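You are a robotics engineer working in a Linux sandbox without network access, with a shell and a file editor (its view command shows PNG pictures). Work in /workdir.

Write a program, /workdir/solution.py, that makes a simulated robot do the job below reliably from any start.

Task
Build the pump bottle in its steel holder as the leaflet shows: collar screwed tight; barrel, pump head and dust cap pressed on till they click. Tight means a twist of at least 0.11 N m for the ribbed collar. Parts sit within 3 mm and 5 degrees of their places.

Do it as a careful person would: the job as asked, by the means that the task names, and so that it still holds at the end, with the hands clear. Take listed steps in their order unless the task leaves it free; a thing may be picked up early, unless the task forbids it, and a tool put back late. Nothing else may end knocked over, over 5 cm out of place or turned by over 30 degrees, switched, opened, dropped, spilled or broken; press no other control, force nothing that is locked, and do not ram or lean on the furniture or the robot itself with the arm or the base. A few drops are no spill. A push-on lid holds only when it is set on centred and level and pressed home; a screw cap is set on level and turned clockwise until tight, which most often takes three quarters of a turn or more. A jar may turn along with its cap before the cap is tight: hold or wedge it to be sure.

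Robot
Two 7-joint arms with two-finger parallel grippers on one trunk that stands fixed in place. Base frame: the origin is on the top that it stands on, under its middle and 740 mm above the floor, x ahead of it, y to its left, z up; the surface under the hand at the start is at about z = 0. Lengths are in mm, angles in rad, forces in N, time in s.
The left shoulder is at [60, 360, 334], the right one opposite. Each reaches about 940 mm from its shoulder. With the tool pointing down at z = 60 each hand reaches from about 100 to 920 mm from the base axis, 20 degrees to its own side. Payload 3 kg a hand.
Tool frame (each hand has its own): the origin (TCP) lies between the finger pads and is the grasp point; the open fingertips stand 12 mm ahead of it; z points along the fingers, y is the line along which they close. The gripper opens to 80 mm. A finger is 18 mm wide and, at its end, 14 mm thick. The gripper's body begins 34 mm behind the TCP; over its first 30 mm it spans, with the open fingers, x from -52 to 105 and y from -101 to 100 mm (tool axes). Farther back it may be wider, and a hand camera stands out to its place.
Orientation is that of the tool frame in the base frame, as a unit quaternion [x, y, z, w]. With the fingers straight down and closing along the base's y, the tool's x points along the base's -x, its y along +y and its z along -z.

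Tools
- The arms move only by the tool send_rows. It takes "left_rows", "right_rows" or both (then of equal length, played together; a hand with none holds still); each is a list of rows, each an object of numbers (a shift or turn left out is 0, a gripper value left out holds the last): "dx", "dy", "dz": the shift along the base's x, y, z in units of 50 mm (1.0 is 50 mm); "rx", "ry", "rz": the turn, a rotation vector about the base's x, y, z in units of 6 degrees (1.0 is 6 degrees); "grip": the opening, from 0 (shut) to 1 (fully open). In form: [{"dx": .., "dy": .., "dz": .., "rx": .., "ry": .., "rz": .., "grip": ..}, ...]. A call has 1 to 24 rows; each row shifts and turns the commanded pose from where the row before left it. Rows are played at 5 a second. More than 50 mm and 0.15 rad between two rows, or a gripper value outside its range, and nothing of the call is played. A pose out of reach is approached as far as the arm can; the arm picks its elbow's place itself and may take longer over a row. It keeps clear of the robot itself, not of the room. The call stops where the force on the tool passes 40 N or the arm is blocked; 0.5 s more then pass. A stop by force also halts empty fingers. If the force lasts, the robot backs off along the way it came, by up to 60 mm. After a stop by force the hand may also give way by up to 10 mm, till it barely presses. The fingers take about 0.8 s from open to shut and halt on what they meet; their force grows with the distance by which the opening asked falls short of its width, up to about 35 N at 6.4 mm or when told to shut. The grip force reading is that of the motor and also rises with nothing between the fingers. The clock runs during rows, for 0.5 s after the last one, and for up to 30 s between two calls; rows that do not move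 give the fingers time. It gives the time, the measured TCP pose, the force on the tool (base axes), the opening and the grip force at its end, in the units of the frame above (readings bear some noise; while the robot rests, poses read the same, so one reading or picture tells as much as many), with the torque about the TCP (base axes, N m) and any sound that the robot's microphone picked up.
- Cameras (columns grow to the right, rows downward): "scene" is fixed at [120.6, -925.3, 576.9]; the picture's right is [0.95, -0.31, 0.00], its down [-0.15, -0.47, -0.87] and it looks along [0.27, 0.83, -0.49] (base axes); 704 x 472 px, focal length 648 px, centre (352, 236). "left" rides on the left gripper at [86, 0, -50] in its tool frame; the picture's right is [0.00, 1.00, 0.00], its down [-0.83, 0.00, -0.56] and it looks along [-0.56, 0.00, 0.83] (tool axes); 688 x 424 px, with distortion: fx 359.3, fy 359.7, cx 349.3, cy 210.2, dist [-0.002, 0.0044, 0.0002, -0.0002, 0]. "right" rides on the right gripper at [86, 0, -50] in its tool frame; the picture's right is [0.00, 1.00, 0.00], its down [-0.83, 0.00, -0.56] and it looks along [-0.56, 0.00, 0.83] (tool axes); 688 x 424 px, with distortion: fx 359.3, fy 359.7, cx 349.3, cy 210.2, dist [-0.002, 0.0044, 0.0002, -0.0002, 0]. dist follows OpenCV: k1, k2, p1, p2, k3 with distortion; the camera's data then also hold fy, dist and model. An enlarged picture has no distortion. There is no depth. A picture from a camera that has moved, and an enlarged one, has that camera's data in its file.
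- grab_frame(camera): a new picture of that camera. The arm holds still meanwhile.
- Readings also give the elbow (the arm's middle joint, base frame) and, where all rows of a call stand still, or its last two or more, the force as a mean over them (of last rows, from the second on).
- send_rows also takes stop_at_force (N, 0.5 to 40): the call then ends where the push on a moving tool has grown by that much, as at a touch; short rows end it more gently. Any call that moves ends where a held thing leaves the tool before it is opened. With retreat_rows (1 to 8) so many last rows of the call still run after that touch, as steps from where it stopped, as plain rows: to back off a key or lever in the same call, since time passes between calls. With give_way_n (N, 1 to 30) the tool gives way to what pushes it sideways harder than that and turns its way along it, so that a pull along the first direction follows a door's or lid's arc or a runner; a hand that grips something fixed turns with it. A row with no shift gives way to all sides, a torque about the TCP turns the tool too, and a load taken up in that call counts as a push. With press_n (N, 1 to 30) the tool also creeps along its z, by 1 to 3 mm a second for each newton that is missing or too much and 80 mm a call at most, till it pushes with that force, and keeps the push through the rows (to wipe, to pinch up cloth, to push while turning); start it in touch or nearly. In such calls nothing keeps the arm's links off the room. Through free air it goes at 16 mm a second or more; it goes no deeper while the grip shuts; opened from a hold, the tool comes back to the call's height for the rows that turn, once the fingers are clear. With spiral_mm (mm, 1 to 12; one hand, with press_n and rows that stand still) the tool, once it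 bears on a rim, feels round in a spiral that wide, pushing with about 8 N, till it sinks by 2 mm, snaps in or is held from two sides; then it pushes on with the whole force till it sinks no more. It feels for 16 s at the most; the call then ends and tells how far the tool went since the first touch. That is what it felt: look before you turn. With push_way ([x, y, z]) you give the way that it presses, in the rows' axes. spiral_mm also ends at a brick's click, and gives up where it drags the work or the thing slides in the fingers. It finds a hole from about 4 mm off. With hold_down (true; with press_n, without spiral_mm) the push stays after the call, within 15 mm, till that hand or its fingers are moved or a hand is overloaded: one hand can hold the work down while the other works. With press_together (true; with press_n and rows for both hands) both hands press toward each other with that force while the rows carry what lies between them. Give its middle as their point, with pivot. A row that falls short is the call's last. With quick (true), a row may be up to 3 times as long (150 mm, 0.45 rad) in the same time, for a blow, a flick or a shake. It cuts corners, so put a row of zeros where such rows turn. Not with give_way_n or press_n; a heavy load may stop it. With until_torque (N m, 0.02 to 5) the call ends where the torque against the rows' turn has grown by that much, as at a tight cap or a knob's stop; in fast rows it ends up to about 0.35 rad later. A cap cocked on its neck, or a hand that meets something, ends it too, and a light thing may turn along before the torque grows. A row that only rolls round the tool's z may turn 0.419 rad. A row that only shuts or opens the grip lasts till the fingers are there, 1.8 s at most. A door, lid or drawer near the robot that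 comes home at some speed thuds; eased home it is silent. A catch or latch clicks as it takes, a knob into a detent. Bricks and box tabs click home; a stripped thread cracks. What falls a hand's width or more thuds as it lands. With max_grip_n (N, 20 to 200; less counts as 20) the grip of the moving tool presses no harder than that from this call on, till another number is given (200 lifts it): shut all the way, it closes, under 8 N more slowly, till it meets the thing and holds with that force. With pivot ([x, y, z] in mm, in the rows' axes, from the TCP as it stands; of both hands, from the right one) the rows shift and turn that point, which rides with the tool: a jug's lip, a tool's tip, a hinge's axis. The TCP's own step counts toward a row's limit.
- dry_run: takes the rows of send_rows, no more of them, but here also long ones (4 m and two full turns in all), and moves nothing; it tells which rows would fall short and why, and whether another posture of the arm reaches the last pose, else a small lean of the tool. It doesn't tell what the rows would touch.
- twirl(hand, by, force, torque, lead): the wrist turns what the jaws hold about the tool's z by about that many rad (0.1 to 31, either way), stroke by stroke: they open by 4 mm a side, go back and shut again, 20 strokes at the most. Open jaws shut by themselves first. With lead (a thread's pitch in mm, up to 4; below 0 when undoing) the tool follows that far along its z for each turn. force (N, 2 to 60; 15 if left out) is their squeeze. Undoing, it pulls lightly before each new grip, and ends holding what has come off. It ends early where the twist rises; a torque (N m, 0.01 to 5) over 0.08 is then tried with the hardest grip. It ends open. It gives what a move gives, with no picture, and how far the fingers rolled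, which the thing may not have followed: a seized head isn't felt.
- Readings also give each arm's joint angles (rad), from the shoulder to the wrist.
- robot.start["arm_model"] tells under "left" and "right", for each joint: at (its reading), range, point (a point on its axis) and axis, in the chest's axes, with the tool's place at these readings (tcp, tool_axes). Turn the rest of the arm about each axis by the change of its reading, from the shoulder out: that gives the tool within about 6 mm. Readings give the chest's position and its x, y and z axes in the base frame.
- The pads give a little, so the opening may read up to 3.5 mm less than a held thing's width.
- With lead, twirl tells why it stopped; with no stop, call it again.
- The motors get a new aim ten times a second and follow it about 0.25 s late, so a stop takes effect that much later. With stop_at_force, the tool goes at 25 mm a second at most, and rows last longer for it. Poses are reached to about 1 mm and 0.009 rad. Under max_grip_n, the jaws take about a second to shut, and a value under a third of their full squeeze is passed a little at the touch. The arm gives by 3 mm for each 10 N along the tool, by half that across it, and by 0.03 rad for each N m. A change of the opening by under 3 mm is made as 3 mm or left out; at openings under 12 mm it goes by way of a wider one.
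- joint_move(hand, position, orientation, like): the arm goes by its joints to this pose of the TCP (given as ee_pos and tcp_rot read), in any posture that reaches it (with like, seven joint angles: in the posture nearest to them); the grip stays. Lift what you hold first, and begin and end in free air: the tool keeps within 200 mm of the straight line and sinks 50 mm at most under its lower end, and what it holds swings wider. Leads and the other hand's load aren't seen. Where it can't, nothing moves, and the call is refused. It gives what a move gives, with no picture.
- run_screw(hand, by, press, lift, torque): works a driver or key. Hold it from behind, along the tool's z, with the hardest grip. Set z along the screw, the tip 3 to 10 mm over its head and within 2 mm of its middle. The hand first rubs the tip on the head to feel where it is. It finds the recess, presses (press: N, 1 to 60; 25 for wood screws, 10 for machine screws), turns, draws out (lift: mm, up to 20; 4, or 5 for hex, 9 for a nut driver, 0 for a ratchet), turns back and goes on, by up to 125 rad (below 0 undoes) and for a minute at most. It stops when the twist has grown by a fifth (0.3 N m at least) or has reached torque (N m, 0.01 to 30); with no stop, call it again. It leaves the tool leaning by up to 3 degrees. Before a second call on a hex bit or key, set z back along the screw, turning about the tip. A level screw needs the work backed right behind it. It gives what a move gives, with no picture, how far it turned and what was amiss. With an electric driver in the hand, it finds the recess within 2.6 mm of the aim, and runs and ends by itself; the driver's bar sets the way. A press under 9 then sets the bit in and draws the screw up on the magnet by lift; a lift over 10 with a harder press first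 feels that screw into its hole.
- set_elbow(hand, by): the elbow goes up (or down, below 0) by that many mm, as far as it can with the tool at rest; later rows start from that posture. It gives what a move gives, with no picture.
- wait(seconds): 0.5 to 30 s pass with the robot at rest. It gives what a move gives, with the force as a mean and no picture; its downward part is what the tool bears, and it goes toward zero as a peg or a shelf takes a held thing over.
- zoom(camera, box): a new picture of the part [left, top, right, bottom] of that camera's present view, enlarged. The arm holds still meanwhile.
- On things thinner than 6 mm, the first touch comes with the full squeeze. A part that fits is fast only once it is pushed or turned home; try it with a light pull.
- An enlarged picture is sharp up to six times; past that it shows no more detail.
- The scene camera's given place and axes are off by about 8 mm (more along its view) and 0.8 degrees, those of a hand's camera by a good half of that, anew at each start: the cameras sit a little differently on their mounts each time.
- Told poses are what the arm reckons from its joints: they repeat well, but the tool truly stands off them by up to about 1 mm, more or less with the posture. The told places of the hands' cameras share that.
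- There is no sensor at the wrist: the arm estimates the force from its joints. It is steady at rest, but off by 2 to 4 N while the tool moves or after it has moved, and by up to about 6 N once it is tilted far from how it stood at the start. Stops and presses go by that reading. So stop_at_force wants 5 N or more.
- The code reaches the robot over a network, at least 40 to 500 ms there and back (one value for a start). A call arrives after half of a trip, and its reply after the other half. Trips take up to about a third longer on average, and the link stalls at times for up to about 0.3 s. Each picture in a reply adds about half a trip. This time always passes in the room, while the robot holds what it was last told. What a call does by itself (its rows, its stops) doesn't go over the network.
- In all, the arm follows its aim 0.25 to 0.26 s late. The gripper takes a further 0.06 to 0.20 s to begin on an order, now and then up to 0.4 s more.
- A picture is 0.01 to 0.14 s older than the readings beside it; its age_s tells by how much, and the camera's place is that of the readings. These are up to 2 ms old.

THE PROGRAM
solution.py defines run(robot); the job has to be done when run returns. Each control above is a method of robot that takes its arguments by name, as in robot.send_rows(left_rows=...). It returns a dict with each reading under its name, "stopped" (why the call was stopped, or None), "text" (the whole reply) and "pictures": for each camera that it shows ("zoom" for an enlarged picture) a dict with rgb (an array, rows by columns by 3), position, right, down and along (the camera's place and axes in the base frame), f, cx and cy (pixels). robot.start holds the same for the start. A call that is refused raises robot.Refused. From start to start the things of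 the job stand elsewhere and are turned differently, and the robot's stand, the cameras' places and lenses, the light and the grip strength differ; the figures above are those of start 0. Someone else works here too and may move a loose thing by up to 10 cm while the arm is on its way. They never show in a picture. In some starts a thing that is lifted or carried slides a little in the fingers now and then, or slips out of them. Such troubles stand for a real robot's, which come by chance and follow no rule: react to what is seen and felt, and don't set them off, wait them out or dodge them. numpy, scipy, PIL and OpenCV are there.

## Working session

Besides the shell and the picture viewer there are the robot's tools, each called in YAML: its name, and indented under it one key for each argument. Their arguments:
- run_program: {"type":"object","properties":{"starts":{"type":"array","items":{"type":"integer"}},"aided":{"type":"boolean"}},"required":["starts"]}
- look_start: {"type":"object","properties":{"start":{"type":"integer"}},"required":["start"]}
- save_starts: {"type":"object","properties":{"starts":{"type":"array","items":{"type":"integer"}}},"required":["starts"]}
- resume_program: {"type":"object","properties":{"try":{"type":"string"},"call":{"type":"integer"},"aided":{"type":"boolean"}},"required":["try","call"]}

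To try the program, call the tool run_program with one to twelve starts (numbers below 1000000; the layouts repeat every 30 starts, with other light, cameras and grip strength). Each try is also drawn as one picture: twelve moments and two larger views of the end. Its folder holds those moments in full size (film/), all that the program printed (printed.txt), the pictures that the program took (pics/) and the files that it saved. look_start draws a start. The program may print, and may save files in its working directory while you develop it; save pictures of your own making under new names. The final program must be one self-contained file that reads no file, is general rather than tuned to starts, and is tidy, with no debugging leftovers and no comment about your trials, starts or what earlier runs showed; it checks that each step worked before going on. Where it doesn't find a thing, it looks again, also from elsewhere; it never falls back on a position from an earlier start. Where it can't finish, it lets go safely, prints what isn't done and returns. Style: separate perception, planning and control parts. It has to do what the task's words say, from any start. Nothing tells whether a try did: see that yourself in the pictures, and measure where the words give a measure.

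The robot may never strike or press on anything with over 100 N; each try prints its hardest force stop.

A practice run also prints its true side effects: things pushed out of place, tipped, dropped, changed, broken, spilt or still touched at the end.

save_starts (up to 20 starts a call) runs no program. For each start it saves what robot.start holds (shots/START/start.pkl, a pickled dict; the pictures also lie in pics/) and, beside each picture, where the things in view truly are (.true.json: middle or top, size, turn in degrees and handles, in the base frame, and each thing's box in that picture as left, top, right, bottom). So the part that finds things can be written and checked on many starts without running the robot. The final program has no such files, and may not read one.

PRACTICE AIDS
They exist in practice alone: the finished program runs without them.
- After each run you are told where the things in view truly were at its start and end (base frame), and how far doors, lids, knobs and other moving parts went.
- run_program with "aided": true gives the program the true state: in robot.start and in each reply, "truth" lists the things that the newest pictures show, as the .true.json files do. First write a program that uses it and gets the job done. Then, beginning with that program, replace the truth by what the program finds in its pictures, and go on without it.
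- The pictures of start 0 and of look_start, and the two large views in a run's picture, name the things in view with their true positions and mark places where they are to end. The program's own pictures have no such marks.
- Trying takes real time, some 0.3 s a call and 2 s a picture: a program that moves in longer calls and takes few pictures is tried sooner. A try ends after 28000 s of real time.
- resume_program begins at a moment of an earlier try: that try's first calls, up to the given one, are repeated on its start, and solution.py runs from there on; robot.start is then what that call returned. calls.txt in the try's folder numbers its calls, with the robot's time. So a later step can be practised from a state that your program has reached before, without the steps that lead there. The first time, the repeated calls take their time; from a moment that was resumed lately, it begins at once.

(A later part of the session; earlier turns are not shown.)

```bash
cd /workdir && cat src/20_planning.py
```

```text
# ======================================================================================
# Planning
# ======================================================================================

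CAMERA_PLACE = np.array([86.0, 0.0, -50.0])
CAMERA_AXES = np.array([[0.0, 1.0, 0.0], [-0.8274, 0.0, -0.5615], [-0.5615, 0.0, 0.8274]])
FULL_OPENING = 80.0
FINGERTIP = 12.0
HOLDING_OPENING = 64.0      # of the hand that comes to hold the barrel
STROKE = 24.0               # degrees by which the collar is turned at a time while it is held


@dataclass
class Pose:
    """A pose of a hand. Tilt 0 points the fingers straight down and 90 levels them, camera on
    top; roll then leans the hand over one finger; yaw turns the whole about the vertical."""
    position: np.ndarray
    yaw: float
    tilt: float = 0.0
    roll: float = 0.0

    @cached_property
    def axes(self):
        turn = Rotation.from_euler("ZXY", (self.yaw, self.roll, self.tilt), degrees=True)
        return turn.as_matrix() * (-1, 1, -1)

    @classmethod
    def of(cls, position, axes):
        yaw, roll, tilt = Rotation.from_matrix(axes * (-1, 1, -1)).as_euler("ZXY", degrees=True)
        return cls(np.asarray(position, float), yaw, tilt, roll)

    @classmethod
    def looking_at(cls, point, yaw, tilt, distance):
        pose = cls(point, yaw, tilt)
        return pose.moved(-pose.axes @ (distance * CAMERA_AXES[2] + CAMERA_PLACE))

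    def place(self, local):
        return self.position + local @ self.axes.T

    def moved(self, shift):
        return replace(self, position=self.position + shift)

    def at_height(self, z):
        return self.moved((z - self.position[2]) * UP)

    def turned(self, angle):
        return replace(self, yaw=self.yaw + angle)

    def angle_to(self, other):
        return np.degrees(Rotation.from_matrix(other.axes @ self.axes.T).magnitude())

    def toward(self, other, step, angle):
        """Even steps of at most `step` mm and `angle` degrees that end at the other pose."""
        shift = other.position - self.position
        angles = np.array([self.yaw, self.tilt, self.roll])
        turn = np.array([other.yaw, other.tilt, other.roll]) - angles
        count = int(max(np.linalg.norm(shift) / step, np.linalg.norm(turn) / angle) + 0.999) or 1
        return [Pose(self.position + s * shift, *(angles + s * turn))
                for s in np.arange(1, count + 1) / count]


class Load(Thing):
    """A held part, in the axes of the tool."""

    @classmethod
    def of(cls, thing, pose):
        return cls(thing.kind, (thing.base - pose.position) @ pose.axes, thing.axis @ pose.axes)

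    def thing(self, pose):
        return Thing(self.kind, pose.place(self.base), pose.axes @ self.axis)

    def carrier(self, base, yaw, lean=0.0):
        """The hand's pose that brings the part's base to a point, leaning by the given angle."""
        pose = Pose(base, yaw, lean + np.degrees(np.arctan2(self.axis[0], -self.axis[2])))
        return pose.moved(-pose.axes @ self.base)


def box_skin(x, y, z, step):
    """Points on the faces of a box."""
    grid = np.stack(np.meshgrid(*(np.linspace(a, b, int(np.ceil(abs(b - a) / step)) + 1)
                                  for a, b in (x, y, z))), -1).reshape(-1, 3)
    return grid[((grid == grid.min(0)) | (grid == grid.max(0))).any(1)]


def with_margin(points, margin):
    return np.c_[points, np.full(len(points), margin)]


class Hand:
    """The gripper's shape: points in tool axes, each with the room (mm) it wants around it."""
    BODY = np.vstack([
        with_margin(box_skin((-19, 19), (-102, 102), (-45, -34), 9), 2),     # palm
        with_margin(box_skin((-26, 26), (-102, 102), (-104, -45), 11), 3),
        with_margin(box_skin((-53, -26), (-17, 17), (-80, -43), 9), 2),      # plug
        with_margin(box_skin((73, 96), (-22, 22), (-70, -50), 9), 2),        # camera
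        with_margin(box_skin((80, 108), (-22, 22), (-85, -62), 9), 2),
        with_margin(box_skin((26, 80), (-10, 10), (-98, -72), 11), 3),
        with_margin(box_skin((-44, 44), (-100, 90), (-155, -106), 16), 6),   # flange
        with_margin(box_skin((-42, 42), (-42, 42), (-290, -155), 22), 12)])
    PAD = box_skin((-10, 10), (0, 14), (-6, FINGERTIP), 5)
    SHANK = np.vstack([box_skin((-10.5, 10.5), (5, 20), (-18, -6), 7),
                       box_skin((-10.5, 10.5), (8, 28), (-34, -18), 7)])

    @classmethod
    def skin(cls, opening):
        finger = np.vstack([cls.PAD, cls.SHANK]) + opening / 2 * Y
        return np.vstack([with_margin(np.vstack([finger, finger * (1, -1, 1)]), 0), cls.BODY])

    @classmethod
    def finger_hulls(cls, opening):
        return [(part + opening / 2 * Y) * (1.1, side, 1.1)
                for part in (cls.PAD, cls.SHANK) for side in (-1, 1)]


class Chain:
    """The joints of one arm."""

    def __init__(self, model, chest, chest_axes):
        self.home, self.limits = np.array(model["at"]), np.array(model["range"])
        self.points = chest + np.array(model["point"]) @ chest_axes
        self.axes = unit(np.array(model["axis"]) @ chest_axes)
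        self.tcp = chest + np.array(model["tcp"]) @ chest_axes
        self.tool = (np.array(model["tool_axes"]) @ chest_axes).T
        self.shoulder = self.points[0]
        self.plain = np.array([self.home[0], 0.2, 0.0, 2.1, 0.0, 0.9, self.limits[6].mean()])
        tcp, tool, _, axes = self.forward(self.plain[None])
        self.ahead, self.senses = bearing(tcp[0] - self.shoulder), np.sign(axes[0, :, 2])
        self.plain_yaw = Pose.of(tcp[0], tool[0]).yaw

    def swing_to(self, pose):
        """How far the plain posture must be turned at the shoulder to face a pose."""
        return wrap(bearing(pose.place(-200 * UP) - self.shoulder) - self.ahead)

    def unwound(self, pose, last_joint=None):
        """The same pose, with a yaw that counts the wrist's turns from the middle of its range:
        for the given angle of the last joint, or else for one that is within that range."""
        yaw = self.plain_yaw + self.swing_to(pose)
        if last_joint is not None:
            yaw += self.senses[6] * np.degrees(last_joint - self.plain[6])
        return replace(pose, yaw=yaw + wrap(pose.yaw - yaw))

    def forward(self, angles):
        """For many postures: the tool's place and axes, and each joint's point and axis."""
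        turn, shift = np.tile(np.eye(3), (len(angles), 1, 1)), np.zeros((len(angles), 3))
        points, axes = [], []
        for point, axis, angle in zip(self.points, self.axes, (angles - self.home).T):
            points.append(turn @ point + shift)
            axes.append(turn @ axis)
            turn = turn @ Rotation.from_rotvec(angle[:, None] * axis).as_matrix()
            shift = points[-1] - turn @ point
        return turn @ self.tcp + shift, turn @ self.tool, np.stack(points, 1), np.stack(axes, 1)

    def seeds(self, poses):
        """Plain postures, elbow up, that are turned toward the poses."""
        angles = np.tile(self.plain, (len(poses), 1))
        for row, pose in zip(angles, poses):
            swing = self.swing_to(pose)
            row[0] += self.senses[0] * np.radians(swing)
            row[6] += self.senses[6] * np.radians(wrap(pose.yaw - swing - self.plain_yaw))
        return angles

    def solve(self, poses, angles=None, spare=0.12):
        """Postures for the poses, `spare` rad clear of the joints' ends, and which ones exist."""
        low, high = self.limits[:, 0] + spare, self.limits[:, 1] - spare
        high[3], low[3] = self.limits[3, 1] - 0.04, 0.6
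        angles = np.clip(self.seeds(poses) if angles is None else angles, low, high)
        places, turns = np.array([p.position for p in poses]), np.array([p.axes for p in poses])
        free = np.ones(angles.shape)
        for _ in range(40):
            tcp, tool, points, axes = self.forward(angles)
            error = np.c_[(places - tcp) / 300,
                          Rotation.from_matrix(turns @ tool.transpose(0, 2, 1)).as_rotvec()]
            done = np.abs(error).max(1) < 2e-3
            if done.all():
                break
            slopes = np.concatenate([np.cross(axes, tcp[:, None] - points) / 300, axes], -1)
            free[:] = 1
            for _ in range(2):
                used = slopes * free[..., None]
                gram = used.transpose(0, 2, 1) @ used + 2e-3 * np.eye(6)
                step = (used @ np.linalg.solve(gram, error[..., None]))[..., 0]
                free *= ~(((angles <= low) & (step < 0)) | ((angles >= high) & (step > 0)))
            step /= np.maximum(np.abs(step).max(1, keepdims=True) / 0.35, 1)
            angles = np.clip(angles + step, low, high)
        return angles, done

    def skin(self, angles):
        """Balls (middle and radius) that cover forearm and wrist in each posture."""
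        _, _, points, axes = self.forward(angles)
        elbow, wrist, across = points[:, 3], points[:, 5], axes[:, 5]
        balls = [(elbow + s * (wrist - elbow), 70 if s < 0.6 else 60) for s in (0.2, 0.4, 0.6, 0.8, 1)]
        balls += [(wrist + s * (elbow - wrist) + 85 * across, 50) for s in (0, 0.15, 0.3)]
        return np.stack([with_margin(*ball) for ball in balls], 1)


@dataclass
class World:
    """What is known about the table, and how much room it leaves."""
    columns: list                                   # the robot's feet and trunk: (top, radius)
    board: Board = field(default_factory=lambda: Board(np.zeros(3), Y, np.full(2, np.inf)))
    leaflet: Leaflet = None
    things: dict = field(default_factory=dict)      # by kind
    mounted: tuple = ()                             # the kinds that are on the bottle
    reached: tuple = ()                             # the kinds that have ever been brought there

    @property
    def stack(self):
        return [self.things[kind] for kind in (HOLDER,) + self.mounted]

    @property
    def skyline(self):
        """How high over the board the loose parts reach, any of which may have been moved."""
        return max([PUMP.height] + [thing.skin()[:, 2].max() - BOARD_TOP for kind, thing in self.things.items()
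                                    if kind not in self.mounted])

    def seated(self, kind, loose=False):
        """Where a part belongs; `loose`: where it stands before it is pressed or screwed."""
        stack = self.stack
        below = stack[min(STEPS.index(kind), len(stack) - 1)]
        return Thing(kind, np.r_[below.base[:2], stack[0].base[2] + kind.seat + loose * kind.rest])

    def seat_gap(self, thing):
        """How far a part stands over its seat; infinite if it is not upright on the bottle."""
        offset = thing.base - self.seated(thing.kind).base
        on = thing.lean < 5 and np.hypot(*offset[:2]) < 3 and -2 < offset[2] < thing.kind.rest + 2.5
        return offset[2] if on else np.inf

    def mount(self, top):
        """Notes that a part is the topmost one on the bottle, with all earlier ones under it."""
        under = STEPS[:STEPS.index(top.kind)]
        for kind in under[len(self.mounted):]:
            self.things[kind] = Thing(kind, top.base + (kind.seat - top.kind.seat) * UP)
        self.things[top.kind], self.mounted = top, under + (top.kind,)

    def headroom(self, skin):
        """The least height of a skin's points over the table and the board."""
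        beside = self.board.outside(skin[..., :3])
        over = np.hypot(np.maximum(beside, 0), np.maximum(skin[..., 2] - BOARD_TOP, 0))
        over += np.minimum(np.maximum(beside, skin[..., 2] - BOARD_TOP), 0)
        return (np.minimum(over, skin[..., 2]) - skin[..., 3]).min(-1)

    def leeway(self, skin):
        """The least distance from a skin's points to the parts of the robot that stand still."""
        gaps = [np.maximum(np.linalg.norm(skin[..., :2] - top[:2], axis=-1) - radius, skin[..., 2] - top[2])
                for top, radius in self.columns]
        return (np.min(gaps, 0) - skin[..., 3]).min(-1)

    def room(self, skin, without=(), robot=True):
        """The least distance from a skin's points to what stands on the table."""
        points = skin[..., :3]
        low, high = points.reshape(-1, 3).min(0) - 160, points.reshape(-1, 3).max(0) + 160
        gaps = [thing.distance(points) for kind, thing in self.things.items()
                if kind not in without and ((thing.base > low) & (thing.base < high)).all()]
        gaps.append(self.leaflet.distance(points) - 2 if self.leaflet else np.full(points.shape[:-1], np.inf))
        room = (np.min(gaps, 0) - skin[..., 3]).min(-1)
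        return np.minimum(room, self.leeway(skin)) if robot else room

    def air(self, skin, without=()):
        """The least distance to the things, and to all that may be on the bottle unseen."""
        gaps = [self.seated(kind, loose=True).distance(skin[..., :3]) - skin[..., 3]
                for kind in self.reached if kind not in without]
        return np.min([self.room(skin, without, robot=False)] + [gap.min(-1) for gap in gaps], 0)


def posed(skin, poses):
    return np.stack([np.c_[pose.place(skin[:, :3]), skin[:, 3]] for pose in poses])


@dataclass
class Grasp:
    pose: Pose
    opening: float
    merit: float


class Planner:
    """Chooses poses and paths for one arm that are within its reach and clear of the world."""

    def __init__(self, world, chain):
        self.world, self.chain = world, chain

    def strain(self, poses):
        """How awkward each pose is for the elbow; infinite if the arm cannot take it with its
        wrist and forearm clear."""
        if not poses:
            return np.zeros(0)
        angles, found = self.chain.solve(poses)
        links, elbow = self.chain.skin(angles), angles[:, 3]
        found &= (elbow > 0.85) & (self.world.room(links) > 0) & (self.world.headroom(links) > 0)
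        return np.where(found, 20 * np.maximum(1.3 - elbow, 0) + 50 * np.maximum(elbow - 2.7, 0), np.inf)

    def reachable(self, poses):
        return np.isfinite(self.strain(poses))

    def at_ease(self, pose):
        """The pose moved toward or away from the shoulder to where the hand turns freely."""
        offset = (pose.position - self.chain.shoulder) * (1, 1, 0)
        distance = np.linalg.norm(offset)
        return pose.moved((np.clip(distance, 350, 500) - distance) * unit(offset))

    def turn(self, start, goal):
        """By how many degrees the hand has to turn, given how far the wrist goes."""
        return self.chain.unwound(goal).yaw - start.yaw

    def routes(self, start, goal, opening, load=None):
        """Ways to a goal: up, across at a free height and down. The hand turns on the straight
        way across, or else between two places where it is at ease."""
        world, skin, without = self.world, Hand.skin(opening), ()
        if load is not None:
            skin, without = np.vstack([skin, with_margin(load.skin(), 0)]), (load.kind,)
        floor, leeway = world.skyline + 10, min(world.leeway(posed(skin, [start, goal])).min(), 15) - 2

        def lowest(end, eased, heights):
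< truncated lines 316-350 >
...m(pose.position - point) / 4
                         + abs(self.turn(start, pose)) / 6 + abs(pose.tilt) / 2 for pose in poses])
        sights = np.array([pose.place(CAMERA_PLACE) - point for pose in poses])
        for pose in earlier:
            cost += 4 * np.maximum(42 - angle_between(sights, pose.place(CAMERA_PLACE) - point), 0)
        rays = point + unit(sights)[:, None] * np.arange(20, 170, 12)[:, None]
        for kind, thing in self.world.things.items():
            if kind not in subject:
                cost += 6 * np.clip(15 - thing.distance(rays).min(1), 0, 25)
        cost += 4 * self.strain(poses)
        world, skin = self.world, Hand.skin(opening)
        for k in np.argsort(cost)[:np.isfinite(cost).sum()]:
            there = posed(skin, [poses[k]])[0]
            if min(world.air(there), world.leeway(there)) > 18 and world.headroom(there) > world.skyline + 12:
                yield poses[k]

    def clearance(self, pose, opening, thing):
        """The room that a hand has on its way straight down to a part that it is to hold."""
        swept = posed(Hand.skin(opening), [pose.moved(rise * UP) for rise in (0, 10, 24, 45, 80)])
        if self.world.headroom(swept[0]) < 1.8 or thing.distance(swept[:3, :, :3]).min() < 1.8:
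            return -1.0
        return self.world.room(swept, (thing.kind,)).min()

    def rate(self, poses, thing):
        """The grasps that are possible at the poses, with as wide an opening as there is room for."""
        grasps = []
        strains = np.maximum(self.strain(poses), self.strain([pose.moved(80 * UP) for pose in poses]))
        for pose, strain in zip(poses, strains):
            for play in (7.0, 4.5, 2.5) if np.isfinite(strain) else ():
                opening = thing.kind.girth + 2 * play
                room = self.clearance(pose, opening, thing)
                if room > min(play, 4.0) - 1.5:
                    grasps.append(Grasp(pose, opening, min(room, 12.0) + 2 * play - strain))
                    break
        return grasps

    def top_grasps(self, thing, start, shunned=None):
        """Grasps straight from above for an upright part, the best first. Given a `shunned` yaw,
        only those that close across it."""
        yaws = [yaw for yaw in start.yaw + np.arange(-180, 180, 10)
                if shunned is None or abs((yaw - shunned) % 180 - 90) < 16]
        grasps = self.rate([Pose(thing.at(thing.kind.hold), yaw) for yaw in yaws], thing)
        return sorted(grasps, key=lambda g: abs(self.turn(start, g.pose)) / 40 - g.merit)

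    def slanted_grasps(self, thing, start):
        """Grasps for a part that leans, lies or stands out of the way, each with the lean that
        the part has in that hand's upright plane."""
        kind = thing.kind
        if 8 < thing.lean < 172:
            sides = [(bearing(thing.axis), thing.lean), (bearing(thing.axis) + 180, -thing.lean)]
        else:
            sides = [(start.yaw + turn, sign * 180 * (thing.lean > 90))
                     for turn in range(-180, 180, 20) for sign in ((1, -1) if thing.lean > 90 else (1,))]
        step, rolls = (5 if len(sides) == 2 else 10), (0,)
        if abs(thing.lean - 90) < 8:
            rolls = (0, -10, 10, -18, 18)
        poses, leans = [], {}
        for (yaw, lean), tilt, roll in product(sides, range(-40, 61, step), rolls):
            pose = Pose(thing.at(kind.waist), yaw, tilt, roll)
            for back in (0, 2, 4, 6, 8, 10):
                drawn = pose.moved(-back * pose.axes[:, 2])
                skin = posed(Hand.skin(kind.girth + 9), [drawn])
                if self.world.headroom(skin)[0] > 2.5 and thing.distance(skin[0, :, :3]).min() > 2.5:
                    poses.append(drawn)
                    leans[id(drawn)] = lean
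                    break
        return [(grasp, leans[id(grasp.pose)]) for grasp in self.rate(poses, thing)]

    def free_spots(self, kind, near):
        """Places on the board where a part may be put down, the best first."""
        world = self.world
        spots = table_grid(20.0).reshape(-1, 3)
        spots = spots[world.board.outside(spots) < -kind.radius - 20]
        room = world.room(with_margin(spots + 10 * UP, kind.radius)[:, None], (kind,))
        reach = np.linalg.norm((spots - self.chain.shoulder)[:, :2], axis=1)
        holder = np.linalg.norm(spots - world.things[HOLDER].base, axis=1)
        merit = (np.minimum(room, 60) + np.minimum(holder, 140) / 3 - np.linalg.norm(spots - near, axis=1) / 30
                 - np.maximum(np.abs(reach - 550) - 130, 0))
        chosen = []
        for k in np.argsort(-merit):
            if room[k] > 18 and all(level_distance(spots[k], spot) > 45 for spot in chosen):
                chosen.append(spots[k])
        return chosen[:8]

    def landings(self, load, spots, start, lean=0.0):
        """Poses that put a held part down on one of the spots with the given lean."""
        kind = load.kind
        for spot in spots:
            poses = []
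            for turn in range(-180, 180, 20):
                pose = load.carrier(spot, start.yaw + turn, lean)
                thing = load.thing(pose)
                lowest = thing.base[2] - kind.depth(thing.axis)
                poses.append(pose.moved(np.r_[(spot - thing.middle)[:2], spot[2] - lowest]))
            poses.sort(key=lambda pose: abs(self.turn(start, pose)))
            for pose, within in zip(poses, self.reachable(poses)):
                if within and self.clearance(pose, kind.girth + 12, load.thing(pose)) > 8:
                    yield pose

    def transfers(self, thing, start, spots, righting=True):
        """Ways to bring a part to a free spot, as a grasp and the lean to put it down with.
        With `righting` it is stood up; one that is upside down is laid on its side first."""
        kind, options = thing.kind, []
        slack = 0.5 * np.degrees(np.arctan2(kind.footing, kind.height / 2))
        for grasp, lean in self.slanted_grasps(thing, start):
            load = Load.of(thing, grasp.pose)
            goal = np.copysign(90, lean) * (abs(lean) > 135) if righting else lean
            for left in np.arange(0, slack + 0.1, 4.0) * np.sign(lean):
                pose = load.carrier(np.zeros(3), 0.0, goal + left)
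                floor = -kind.depth(load.thing(pose).axis)
                skin = posed(Hand.skin(kind.girth + 12), [pose])[0]
                if (skin[:, 2] - skin[:, 3]).min() - floor > 2.5 and abs(pose.tilt) < 66:
                    cost = (abs(left) + max(abs(pose.tilt), abs(grasp.pose.tilt)) / 5
                            + abs(grasp.pose.roll) / 2 - grasp.merit)
                    options.append((cost, grasp, load, goal + left))
                    break
        tried = []
        for _, grasp, load, lean in sorted(options, key=lambda option: option[0]):
            if len(tried) < 16 and all(grasp.pose.angle_to(pose) > 2 * len(tried) + 4 for pose in tried):
                tried.append(grasp.pose)
                if next(self.landings(load, spots, grasp.pose, lean), None) is not None:
                    yield grasp, lean

    def can_right(self, thing, spots):
        return next(self.transfers(thing, Pose(thing.base, 0.0), spots), None) is not None

    def bottle_yaws(self, load, goal, start):
        """The yaws at which the hand has room to bring its load onto the bottle, nearest first."""
        poses = sorted((load.carrier(goal, start.yaw + turn) for turn in range(-180, 180, 30)),
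                       key=lambda pose: abs(self.turn(start, pose)))
        rooms = self.world.room(posed(Hand.skin(load.kind.girth + 14), poses),
                                (HOLDER,) + self.world.mounted)
        return [pose.yaw for pose, good in zip(poses, self.reachable(poses) & (rooms > 6)) if good]

    def room_to_turn(self, pose, turn, opening):
        """How much of a turn about the vertical keeps the hand clear of the leaflet and the robot."""
        angles = np.linspace(0, turn, 28)
        rooms = self.world.room(posed(Hand.skin(opening), [pose.turned(angle) for angle in angles]),
                                (HOLDER,) + self.world.mounted)
        return abs(angles[np.cumprod(rooms > min(rooms[0], 10) - 1).sum() - 1])

    def lookouts(self, start, height):
        """Poses high over the table that are near to where the hand is, the nearest first."""
        above = start.at_height(max(height, start.position[2]))
        poses = [above] + [replace(above.moved(distance * heading(angle)), tilt=0.0, roll=0.0)
                           for distance in (80, 180) for angle in range(0, 360, 45)]
        return [above] + [pose for pose, within in zip(poses[1:], self.reachable(poses[1:])) if within]

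    def aside(self, angle):
        """A high pose at the arm's own side of the table, at a bearing from its shoulder."""
        return Pose(self.chain.shoulder + 520 * heading(angle), angle).at_height(420.0)

    def parking(self):
        """Where the hand waits. The arm turns farther away from a holder that stands close to it."""
        shoulder, holder = self.chain.shoulder, self.world.things.get(HOLDER)
        if shoulder[1] > 0:
            return Pose(shoulder + 370 * X, 10.0).at_height(420.0)
        crowded = holder is not None and level_distance(holder.base, shoulder) < 270
        return self.aside(-125.0 if crowded else -49.0)

    def detour(self, start, goal):
        """The poses by which the hand has to go round its own shoulder."""
        angles = [bearing(pose.position - self.chain.shoulder) for pose in (start, goal)]
        return [self.aside(-49.0)] if min(angles) < -100 and np.ptp(angles) > 85 else []

    def postures(self, way):
        """Postures, plain and twisted, that can follow a way: for each the room that it leaves
        and its angles at both ends."""
        world, limits = self.world, self.chain.limits
        spread = np.array([0.9, 0.7, 1.2, 0.5, 2.7, 1.5, 3.0])
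        angles = self.chain.seeds(way[:1]) + spread * np.random.default_rng(0).uniform(-1, 1, (40, 7))
        angles = np.vstack([self.chain.seeds(way[:1]), angles])
        merit, first = np.full(len(angles), 20.0), None
        for pose in way:
            before = angles
            angles, found = self.chain.solve([pose] * len(angles), angles)
            if first is None:
                first = angles
            else:
                found &= np.abs(angles - before).max(1) < 0.7
            links = self.chain.skin(angles)
            spare = np.minimum(angles - limits[:, 0], limits[:, 1] - angles) + 0.15 * np.eye(7)[3]
            gap = np.minimum(world.room(links), world.headroom(links) + 5)
            merit = np.minimum(merit, np.where(found, np.minimum(gap, 60 * spare.min(1)), -1))
            merit, first, angles = (values[merit > 2] for values in (merit, first, angles))
            if not len(merit):
                return []
        merit -= 8 * np.abs(angles[:, 2]) + np.abs(angles[:, 4])
        distinct = []
        for k in np.argsort(-merit):
            if all(np.abs(first[k] - first[other]).max() > 0.3 for other in distinct):
                distinct.append(k)
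        return [(merit[k], first[k], angles[k]) for k in distinct]

    def side_holds(self):
        """Ways out from the grasps round the barrel, each with the room that it leaves."""
        world = self.world
        for yaw, (tilt, height) in product(range(-180, 180, 15), ((-70, 57), (88, 45))):
            outward = heading(yaw) * np.sign(tilt)
            pose = Pose(world.things[BARREL].at(height) + 6 * outward, yaw, tilt)
            back = pose.moved(10 * outward + 25 * UP)
            way = [pose] + [back.moved(rise * UP) for rise in (0, 70, 140, 210, 280)]
            swept = posed(Hand.skin(HOLDING_OPENING), way)
            room = world.room(swept, world.mounted).min()
            if room > 4 and world.headroom(swept).min() > 2:
                yield way, room


def choose_carriers(planners, thing, spots):
    """Which arms can bring a part to a free spot, and whether upright; the best way first."""
    for righting in (True, False):
        options = []
        for side, planner in planners.items():
            for grasp, _ in islice(planner.transfers(thing, Pose(thing.base, 0.0), spots, righting), 1):
                awkward = abs(grasp.pose.tilt) / 3 * (thing.lean < 45) + abs(grasp.pose.roll) / 3
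                options.append((awkward + 3 * (side != "left") - grasp.merit, side))
        yield from ((side, righting) for _, side in sorted(options))


@dataclass
class Stance:
    """How one arm comes to the bottle: a way from the grasp outward, and its posture out there."""
    side: str
    way: list
    posture: np.ndarray
    merit: float
    hand: np.ndarray
    links: np.ndarray


def gap_between(balls, others):
    distance = np.linalg.norm(balls[:, None, :3] - others[None, :, :3], axis=-1)
    return (distance - balls[:, None, 3] - others[None, :, 3]).min()


def plan_tightening(planners):
    """Pairs of stances in which one arm holds the barrel while the other turns the collar by
    a stroke, the roomiest first."""
    def stances(side, way, room, hand, checked):
        chain = planners[side].chain
        return [Stance(side, way, far, merit + min(room, 15), hand, chain.skin(near[None])[0])
                for merit, near, far in planners[side].postures(checked)]

    world, holds, turns = planners["left"].world, [], []
    for way, room in planners["left"].side_holds():
        hand = posed(Hand.skin(HOLDING_OPENING), way[:1])[0]
        holds.append((cKDTree(hand[:, :3]), [stances(side, way, room, hand, way) for side in planners]))
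    for yaw in np.arange(-180, 180, 15) + STROKE / 2:
        pose = Pose(world.things[COLLAR].at(COLLAR.hold + 3), yaw)
        way = [pose, pose.moved(100 * UP), pose.moved(200 * UP)]
        swept = [pose.turned(-STROKE * s) for s in (1, 0.5, 0)]
        hand = posed(Hand.skin(COLLAR.girth + 14)[::2], swept).reshape(-1, 4)
        room = world.room(hand, world.mounted)
        if room > 4:
            turns.append((hand, [stances(side, way, room, hand, [swept[0]] + way) for side in planners]))
    plans = []
    for (tree, holders), (hand, turners) in product(holds, turns):
        gap = (tree.query(hand[:, :3], distance_upper_bound=40)[0] - hand[:, 3]).min() - 3
        for k in range(2) if gap > 3 else ():
            options = []
            for holder, turner in product(holders[k], turners[1 - k][:3]):
                arms = min(gap_between(holder.links, turner.links), gap_between(holder.links, hand[::3]),
                           gap_between(turner.links, holder.hand[::5]))
                merit = holder.merit + turner.merit + min(gap, 10) / 2 + min(arms, 30) / 3
                if arms > 10:
                    options.append((merit + 3 * (turner.side == "left"), holder, turner))
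            plans += sorted(options, key=lambda option: -option[0])[:1]
    return [plan[1:] for plan in sorted(plans, key=lambda plan: -plan[0])]
```

```bash
cd /workdir && sed -n 310,355p src/20_planning.py
```

```text
        world, skin, without = self.world, Hand.skin(opening), ()
        if load is not None:
            skin, without = np.vstack([skin, with_margin(load.skin(), 0)]), (load.kind,)
        floor, leeway = world.skyline + 10, min(world.leeway(posed(skin, [start, goal])).min(), 15) - 2

        def lowest(end, eased, heights):
            for z in heights:
                a, b = (pose.at_height(max(z, pose.position[2])) for pose in (start, end))
                way = [a, self.at_ease(a), self.at_ease(b), b] if eased else [a, b]
                swept = posed(skin, [a] + [pose for p, q in zip(way, way[1:]) for pose in p.toward(q, 20, 10)])
                if (world.headroom(swept).min() > floor and world.leeway(swept).min() > leeway
                        and world.air(swept, without).min() > 14):
                    return z, way + [end]
            return np.inf, None

        if not self.reachable([goal])[0]:
            return
        turn, heights = self.turn(start, goal), np.arange(min(start.position[2], goal.position[2]), 480, 20)
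        uneasy = any(level_distance(self.at_ease(pose).position, pose.position) > 20 for pose in (start, goal))
        for turn in (turn, turn - np.copysign(360, turn))[:1 + (abs(turn) > 150)]:
            end, tried = replace(goal, yaw=start.yaw + turn), {}
            for eased in (False, True) * 2 if uneasy else (False,) * 2:
                z, way = lowest(end, eased, heights[heights > tried.get(eased, -np.inf)])
                tried[eased] = z + 90
                if way is not None and self.chain.solve(way[1:])[1].all() and (
                        z <= start.position[2] or self.chain.solve(way[:1])[1].all()):
                    yield way

    def joints_clear(self, angles, posture, opening):
        """Whether the hand stays in free air while the joints go evenly to a posture."""
        places, axes, _, _ = self.chain.forward(np.linspace(angles, posture, 30))
        swept = posed(Hand.skin(opening), [Pose.of(*pose) for pose in zip(places, axes)])
        return min(self.world.headroom(swept).min() - 30, self.world.air(swept).min()) > 10

    def viewpoints(self, point, start, opening, earlier=(), subject=()):
        """Poses from which the camera sees a point well, from another side than `earlier` ones."""
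        poses = [Pose.looking_at(point, start.yaw + turn, tilt, distance)
                 for turn in range(-180, 180, 30) for tilt in (0, -15, 20, 35)
                 for distance in (175, 225, 290, 370)]
        cost = np.array([np.linalg.norm(pose.position - start.position) / 8
                         + np.linalg.norm(pose.position - point) / 4
                         + abs(self.turn(start, pose)) / 6 + abs(pose.tilt) / 2 for pose in poses])
        sights = np.array([pose.place(CAMERA_PLACE) - point for pose in poses])
        for pose in earlier:
            cost += 4 * np.maximum(42 - angle_between(sights, pose.place(CAMERA_PLACE) - point), 0)
        rays = point + unit(sights)[:, None] * np.arange(20, 170, 12)[:, None]
```

```bash
cd /workdir && sed -n 1,360p src/30_control.py
```

```text
# ======================================================================================
# Control
# ======================================================================================

STILL = {"dz": 0.0}
TCP = np.zeros(3)
SEATED = 2.0                # mm by which a part that is in place may seem to stand too high
SIDES = ("left", "right")


class Setback(Exception):
    """A move or a check went wrong; after a new look the step can be tried again."""


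class NoWay(Setback):
    """None of the poses that would do can be reached."""


class Link:
    """The robot, and its newest readings."""

    def __init__(self, robot):
        self.robot, self.readings = robot, dict(robot.start)

    def call(self, name, **arguments):
        try:
            reply = getattr(self.robot, name)(**arguments)
        except self.robot.Refused as refusal:
            raise Setback(f"{name} was refused: {refusal}") from refusal
        if "clock" in reply:
            self.readings.update(reply)
        return reply


class Arm:
    """One arm with its hand and its camera."""

    def __init__(self, link, side, planner):
        self.link, self.side, self.planner = link, side, planner
        self.lens, self.mount, self.calibrated = link.readings["pictures"][side], Mount(), False
        self.load = None

    def read(self, name):
        return np.array(self.link.readings[f"{self.side}_{name}"], float)

    @property
    def pose(self):
        pose = Pose.of(self.read("ee_pos"), Rotation.from_quat(self.read("tcp_rot")).as_matrix())
        return self.planner.chain.unwound(pose, self.read("joint angles")[6])

    @property
    def opening(self):
        return float(self.read("opening"))

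    def rows(self, way, step, angle):
        """Rows that lead from where the hand is through the poses of a way."""
        rows, here = [], self.pose
        here = replace(here, yaw=way[0].yaw + wrap(here.yaw - way[0].yaw))
        for goal in way:
            for pose in here.toward(goal, step, angle):
                turn = Rotation.from_matrix(pose.axes @ here.axes.T).as_rotvec(degrees=True)
                values = np.r_[(pose.position - here.position) / 50, turn / 6].tolist()
                rows.append(dict(zip(("dx", "dy", "dz", "rx", "ry", "rz"), values)))
                here = pose
        return rows

    def play(self, rows, **options):
        """Plays rows until they end or something stops them, and gives the last reply."""
        for first in range(0, len(rows), 24):
            reply = self.link.call("send_rows", **{f"{self.side}_rows": rows[first:first + 24]}, **options)
            if reply["stopped"]:
                break
        if self.load is not None and self.opening < self.load.kind.least_width - 5:
            kind, self.load = self.load.kind, None
            raise Setback(f"the {kind.name} has left the fingers")
        return reply

    def can_follow(self, way):
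        for step in (60, 100, 200):
            rows = self.rows(way, step, step / 4)
            if len(rows) <= 24:
                return "every row is in reach" in self.link.call("dry_run", **{f"{self.side}_rows": rows})["text"]
        return False

    def move(self, *way, step=40.0):
        """Goes through free air."""
        for way in (way, way[-1:]):
            stopped = self.play(self.rows(way, step, 8.0))["stopped"]
            short = np.linalg.norm(self.pose.position - way[-1].position)
            if stopped and "near" not in stopped:
                raise Setback(f"the {self.side} hand met something: {stopped}")
            if short < 5 and self.pose.angle_to(way[-1]) < 4:
                return
            if stopped or short > 25:
                break
        raise NoWay(f"the {self.side} hand did not get through")

    def rise(self, height):
        self.move(self.pose.moved(height * UP), step=20)

    def shift(self, way, step, **options):
        count = int(np.linalg.norm(way) / step) + 1
        return self.play([dict(zip(("dx", "dy", "dz"), (way / 50 / count).tolist()))] * count, **options)

    def line_up(self, target, within, point=TCP):
        """Lowers a point of the tool to a target. The arm's sideways error is taken out on the
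        last millimetres, while the joints keep moving and do not stick."""
        for _ in range(4):
            for height in (12, 8, 4, 0):
                self.shift(target + height * UP - self.pose.place(point), 12 if height == 12 else 3)
                if height < 8 and level_distance(self.pose.place(point), target) < within:
                    return

    def travel(self, goal, onward=()):
        """Goes to a pose, from which the poses `onward` must be in reach too, by a free route.
        Tells whether there was one."""
        for lifted, *across, end in self.planner.routes(self.pose, goal, self.opening, self.load):
            if self.can_follow([lifted, *across, end] + [pose.turned(end.yaw - goal.yaw) for pose in onward]):
                with suppress(NoWay):
                    if lifted.position[2] > self.pose.position[2] + 3:
                        self.move(lifted, step=25)
                    self.move(lifted, *across, step=40 if self.load is None else 30)
                    if end.position[2] < across[-1].position[2] - 1:
                        self.move(end, step=18)
                    return True
                break
        return False

    def travel_to_any(self, poses, limit=12):
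        for pose in islice(poses, limit):
            if self.travel(pose):
                return pose
        raise NoWay(f"the {self.side} hand finds no way")

    def swing(self, pose, posture=None):
        """Goes by the joints to a pose high over the table."""
        if self.pose.position[2] < 330:
            with suppress(NoWay):
                self.travel_to_any(self.planner.lookouts(self.pose, 340), limit=17)
        for via in self.planner.detour(self.pose, pose):
            self.swing(via)
        if posture is None:
            posture = self.planner.chain.solve([pose])[0][0]
        if self.pose.position[2] < 330 and not self.planner.joints_clear(self.read("joint angles"), posture,
                                                                         self.opening):
            raise NoWay(f"the {self.side} hand finds no way up")
        self.link.call("joint_move", hand=self.side, position=pose.position.tolist(), like=posture.tolist(),
                       orientation=Rotation.from_matrix(pose.axes).as_quat().tolist())
        if np.linalg.norm(self.pose.position - pose.position) > 10:
            raise Setback(f"the {self.side} hand did not get through")

    def park(self):
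        pose = self.planner.parking()
        if np.linalg.norm(self.pose.position - pose.position) > 20:
            self.swing(pose)

    def feel(self, way, step=2.0, force=7.0):
        """Moves slowly until it touches something, and tells how much of the way is left."""
        goal = self.pose.position + way
        for _ in range(3):
            before = self.pose.position
            stopped = self.shift(way, step, stop_at_force=force)["stopped"]
            way = unit(way) * ((goal - self.pose.position) @ unit(way))
            if not stopped or np.linalg.norm(self.pose.position - before) < 4:
                return np.linalg.norm(way) * bool(stopped)
        return np.linalg.norm(way)

    def feel_down(self, point, floor, **options):
        """Lowers a point of the tool until something is touched or the point is 4 mm under the
        floor, and tells how high over the floor it then is."""
        self.feel((floor - 4 - self.pose.place(point)[2]) * UP, **options)
        return self.pose.place(point)[2] - floor

    def press(self, force, rows=6, **options):
        return self.play([STILL] * rows, press_n=force, **options)

    def grip(self, opening):
        if opening == 0 or abs(opening - self.opening) > 1:
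            self.play([{"grip": min(opening / FULL_OPENING, 1.0)}])

    def release(self, opening):
        self.load = None
        self.grip(opening)

    def view(self, picture):
        pose = self.pose
        hidden = [pose.place(hull) for hull in Hand.finger_hulls(self.opening)]
        return View(picture, self.mount, hidden, self.planner.world.board)

    def picture(self):
        return self.view(self.link.call("grab_frame", camera=self.side)["pictures"][self.side])

    def close_up(self, point, reach):
        """An enlarged picture of what lies within `reach` of a point."""
        lens = self.lens
        size = np.array(lens["rgb"].shape[1::-1])
        local = CAMERA_AXES @ ((point - self.pose.position) @ self.pose.axes - CAMERA_PLACE)
        half = size / size[1] * np.clip(lens["f"] * (reach + 6) / local[2], size[1] / 12, size[1] / 2)
        middle = np.clip(lens["f"] * local[:2] / local[2] + (lens["cx"], lens["cy"]), half, size - half)
        box = np.round(np.r_[middle - half, middle + half]).astype(int).tolist()
        return self.view(self.link.call("zoom", camera=self.side, box=box)["pictures"]["zoom"])


class Watch:
    """Keeps the world up to date by looking."""
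    # From where the board is surveyed: offset along it, yaw, tilt and distance.
    VANTAGES = ((150, 0, 15, 400), (-130, 0, 15, 400), (-150, -80, 0, 400), (80, -90, 30, 400),
                (150, -170, 15, 430), (-110, -150, 10, 430))
    # The order in which parts are told apart: the most distinct first.
    ORDER = (FOOT, PISTON, COLLAR, HEAD, RING, PUMP, BARREL, CAP)

    def __init__(self, world, arms):
        self.world, self.arms = world, arms
        self.finders = {kind: Finder(kind) for kind in (HOLDER, RING) + STEPS}
        self.candidates = {}

    def find_board(self, arm):
        for y, yaw in ((-170, 0), (-420, -30), (100, 20)):
            arm.swing(Pose(np.array([330.0, y, 480.0]), yaw, 25))
            view = arm.picture()
            if not arm.calibrated:
                arm.mount.grey = learn_grey(view)
            board = find_board([view])
            if board is not None:
                return view, board
        raise Setback("the board is not to be seen")

    def survey(self, thorough=False):
        """Finds the board, the leaflet, the holder and the loose parts, and gives the views."""
        world, arm = self.world, self.arms["left"]
        self.arms["right"].park()
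        arm.release(FULL_OPENING)
        view, board = self.find_board(arm)
        world.board, views = world.board if arm.calibrated else board, [view]
        for along, yaw, tilt, distance in self.VANTAGES:
            aim = board.middle + along * (1.5 if thorough else 1.0) * board.length
            pose = Pose.looking_at(aim, yaw + 20 * thorough, tilt, distance + 40 * thorough)
            inward = unit((arm.planner.chain.shoulder - aim) * (1, 1, 0))
            with suppress(NoWay):
                arm.travel_to_any(pose.moved(back * inward) for back in (0, 40, 80, 130))
                views.append(arm.picture())
        if not arm.calibrated:
            points = calibrate(arm.mount, views)
            world.board = find_board(views) or board
            world.leaflet = find_leaflet(points, world.board)
        for view in views:
            view.board = world.board
        self.find_holder(views)
        self.find_parts(views, thorough)
        self.arms["right"].park()
        if not arm.calibrated:
            self.calibrate(arm, views)
        return views

    def find_holder(self, views):
        world = self.world
        spots = possible_spots(views, world.board, world.leaflet)
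        found = find_candidates(self.finders[HOLDER], views, spots, world.board.levels, [], 0.2)
        if not found or found[0].score < 0.15:
            raise Setback("the holder is not to be seen")
        base = np.r_[found[0].base[:2], world.board.levels(found[0].base, 0.0)[0]]
        if HOLDER not in world.things:
            world.things[HOLDER] = Thing(HOLDER, base)
        shift = base - world.things[HOLDER].base
        if np.linalg.norm(shift) > 4:
            for thing in world.stack:
                thing.base = thing.base + shift

    def find_parts(self, views, thorough):
        world, holder = self.world, self.world.things[HOLDER]
        spots = possible_spots(views, world.board, world.leaflet, holder)
        known, levels = world.stack, partial(world.board.levels, holder=holder)
        for kind in (kind for kind in self.ORDER if kind not in world.mounted):
            found = find_candidates(self.finders[kind], views, spots, levels, known, 0.12 if thorough else 0.3)
            self.candidates[kind] = found
            world.things.pop(kind, None)
            if found:
                world.things[kind] = found[0]
                known += [found[0]] if found[0].score > kind.least_score else []

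    def inspect_bottle(self):
        """Finds out which is the topmost part on the bottle."""
        world = self.world
        for kind in reversed(world.reached):
            elsewhere = world.things.get(kind)
            if elsewhere is None or elsewhere.score < 1.3 * kind.least_score or world.seat_gap(elsewhere) < 9:
                if self.seat_gap(kind) < np.inf:
                    return
        world.mounted = ()

    def seat_gap(self, kind):
        """Looks how far a part stands over its seat; infinite if it is not seen on the bottle."""
        guess = self.world.seated(kind)
        seen = self.examine(self.arms["left"], replace(guess, base=guess.at(kind.rest / 3)), least_colour=-1)
        gap = np.inf if seen is None else self.world.seat_gap(seen)
        if gap < np.inf:
            self.world.mount(seen)
        return gap

    def close_ups(self, arm, thing, count):
        """Enlarged pictures of a part from different sides."""
        poses, views = [], []
        for _ in range(count):
            poses.append(arm.travel_to_any(arm.planner.viewpoints(
                thing.middle, arm.pose, arm.opening, poses, (thing.kind,))))
            views.append(arm.close_up(thing.middle, np.hypot(thing.kind.height / 2, thing.kind.radius) + 4))
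        return views

    def calibrate(self, arm, earlier=()):
        holder = self.world.things[HOLDER]
        views = self.close_ups(arm, holder, 4)
        arm.mount.grey = learn_grey_from_wood(views)
        holder = calibrate_on(arm.mount, list(earlier) + views, self.finders[HOLDER], holder)
        arm.calibrated = True
        if not self.world.reached and arm.side == "left":
            self.world.things[HOLDER] = holder

    def examine(self, arm, thing, least_colour=0.15):
        """The part's pose from close by, or None if it is not about where it was thought to be."""
        kind, finder = thing.kind, self.finders[thing.kind]
        views = self.close_ups(arm, thing, 2)
        starts = [thing]
        if thing.lean > 45:
            starts.append(Thing(kind, thing.at(kind.height), -thing.axis))
        seen = max((finder.tumble(views, start, 3.0, 0.2 if start.lean > 10 else 0.08) for start in starts), key=lambda t: t.score)
        if seen.lean < 5:
            seen = finder.refine(views, Thing(kind, seen.middle - kind.height / 2 * UP), np.eye(3))
            ground = self.world.board.levels(seen.base, 0.0)[0]
            if abs(seen.base[2] - ground) < 2.0:
                seen = finder.slide(views, Thing(kind, np.r_[seen.base[:2], ground]), 1.0)
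        colour = finder.colour_score(views, seen.base[None], seen.axis[None])[0]
        self.note("examine", thing, seen, colour)
        return seen if seen.score > kind.least_score and colour > least_colour else None

    def note(self, *things):
        pass

    def locate(self, arm, kind):
        """Looks at the places where a loose part may be until it is found."""
        guesses = [self.world.things[kind]] if kind in self.world.things else []
        for guess in guesses + self.candidates.pop(kind, [])[1:3]:
            seen = self.examine(arm, guess)
            if seen is not None:
                self.world.things[kind] = seen
                return seen
        raise Setback(f"the {kind.name} is not where it was looked for")

    def still_there(self, arm, thing):
        """A last look from where the hand is: the pose of a part that has not moved, or None."""
        view = arm.close_up(thing.middle, np.hypot(thing.kind.height / 2, thing.kind.radius) + 4)
        if arm.load is not None:
            view.hidden.append(arm.load.thing(arm.pose).skin())
        if view.sample(view.rgb, thing.skin())[1].mean() < 0.4:
            return thing
        finder = self.finders[thing.kind]
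        seen = finder.slide([view], thing, 2.0)
        self.note("still", thing, seen, 0)
        if seen.score < 0.7 * thing.kind.least_score or np.linalg.norm(seen.base - thing.base) > 3:
```

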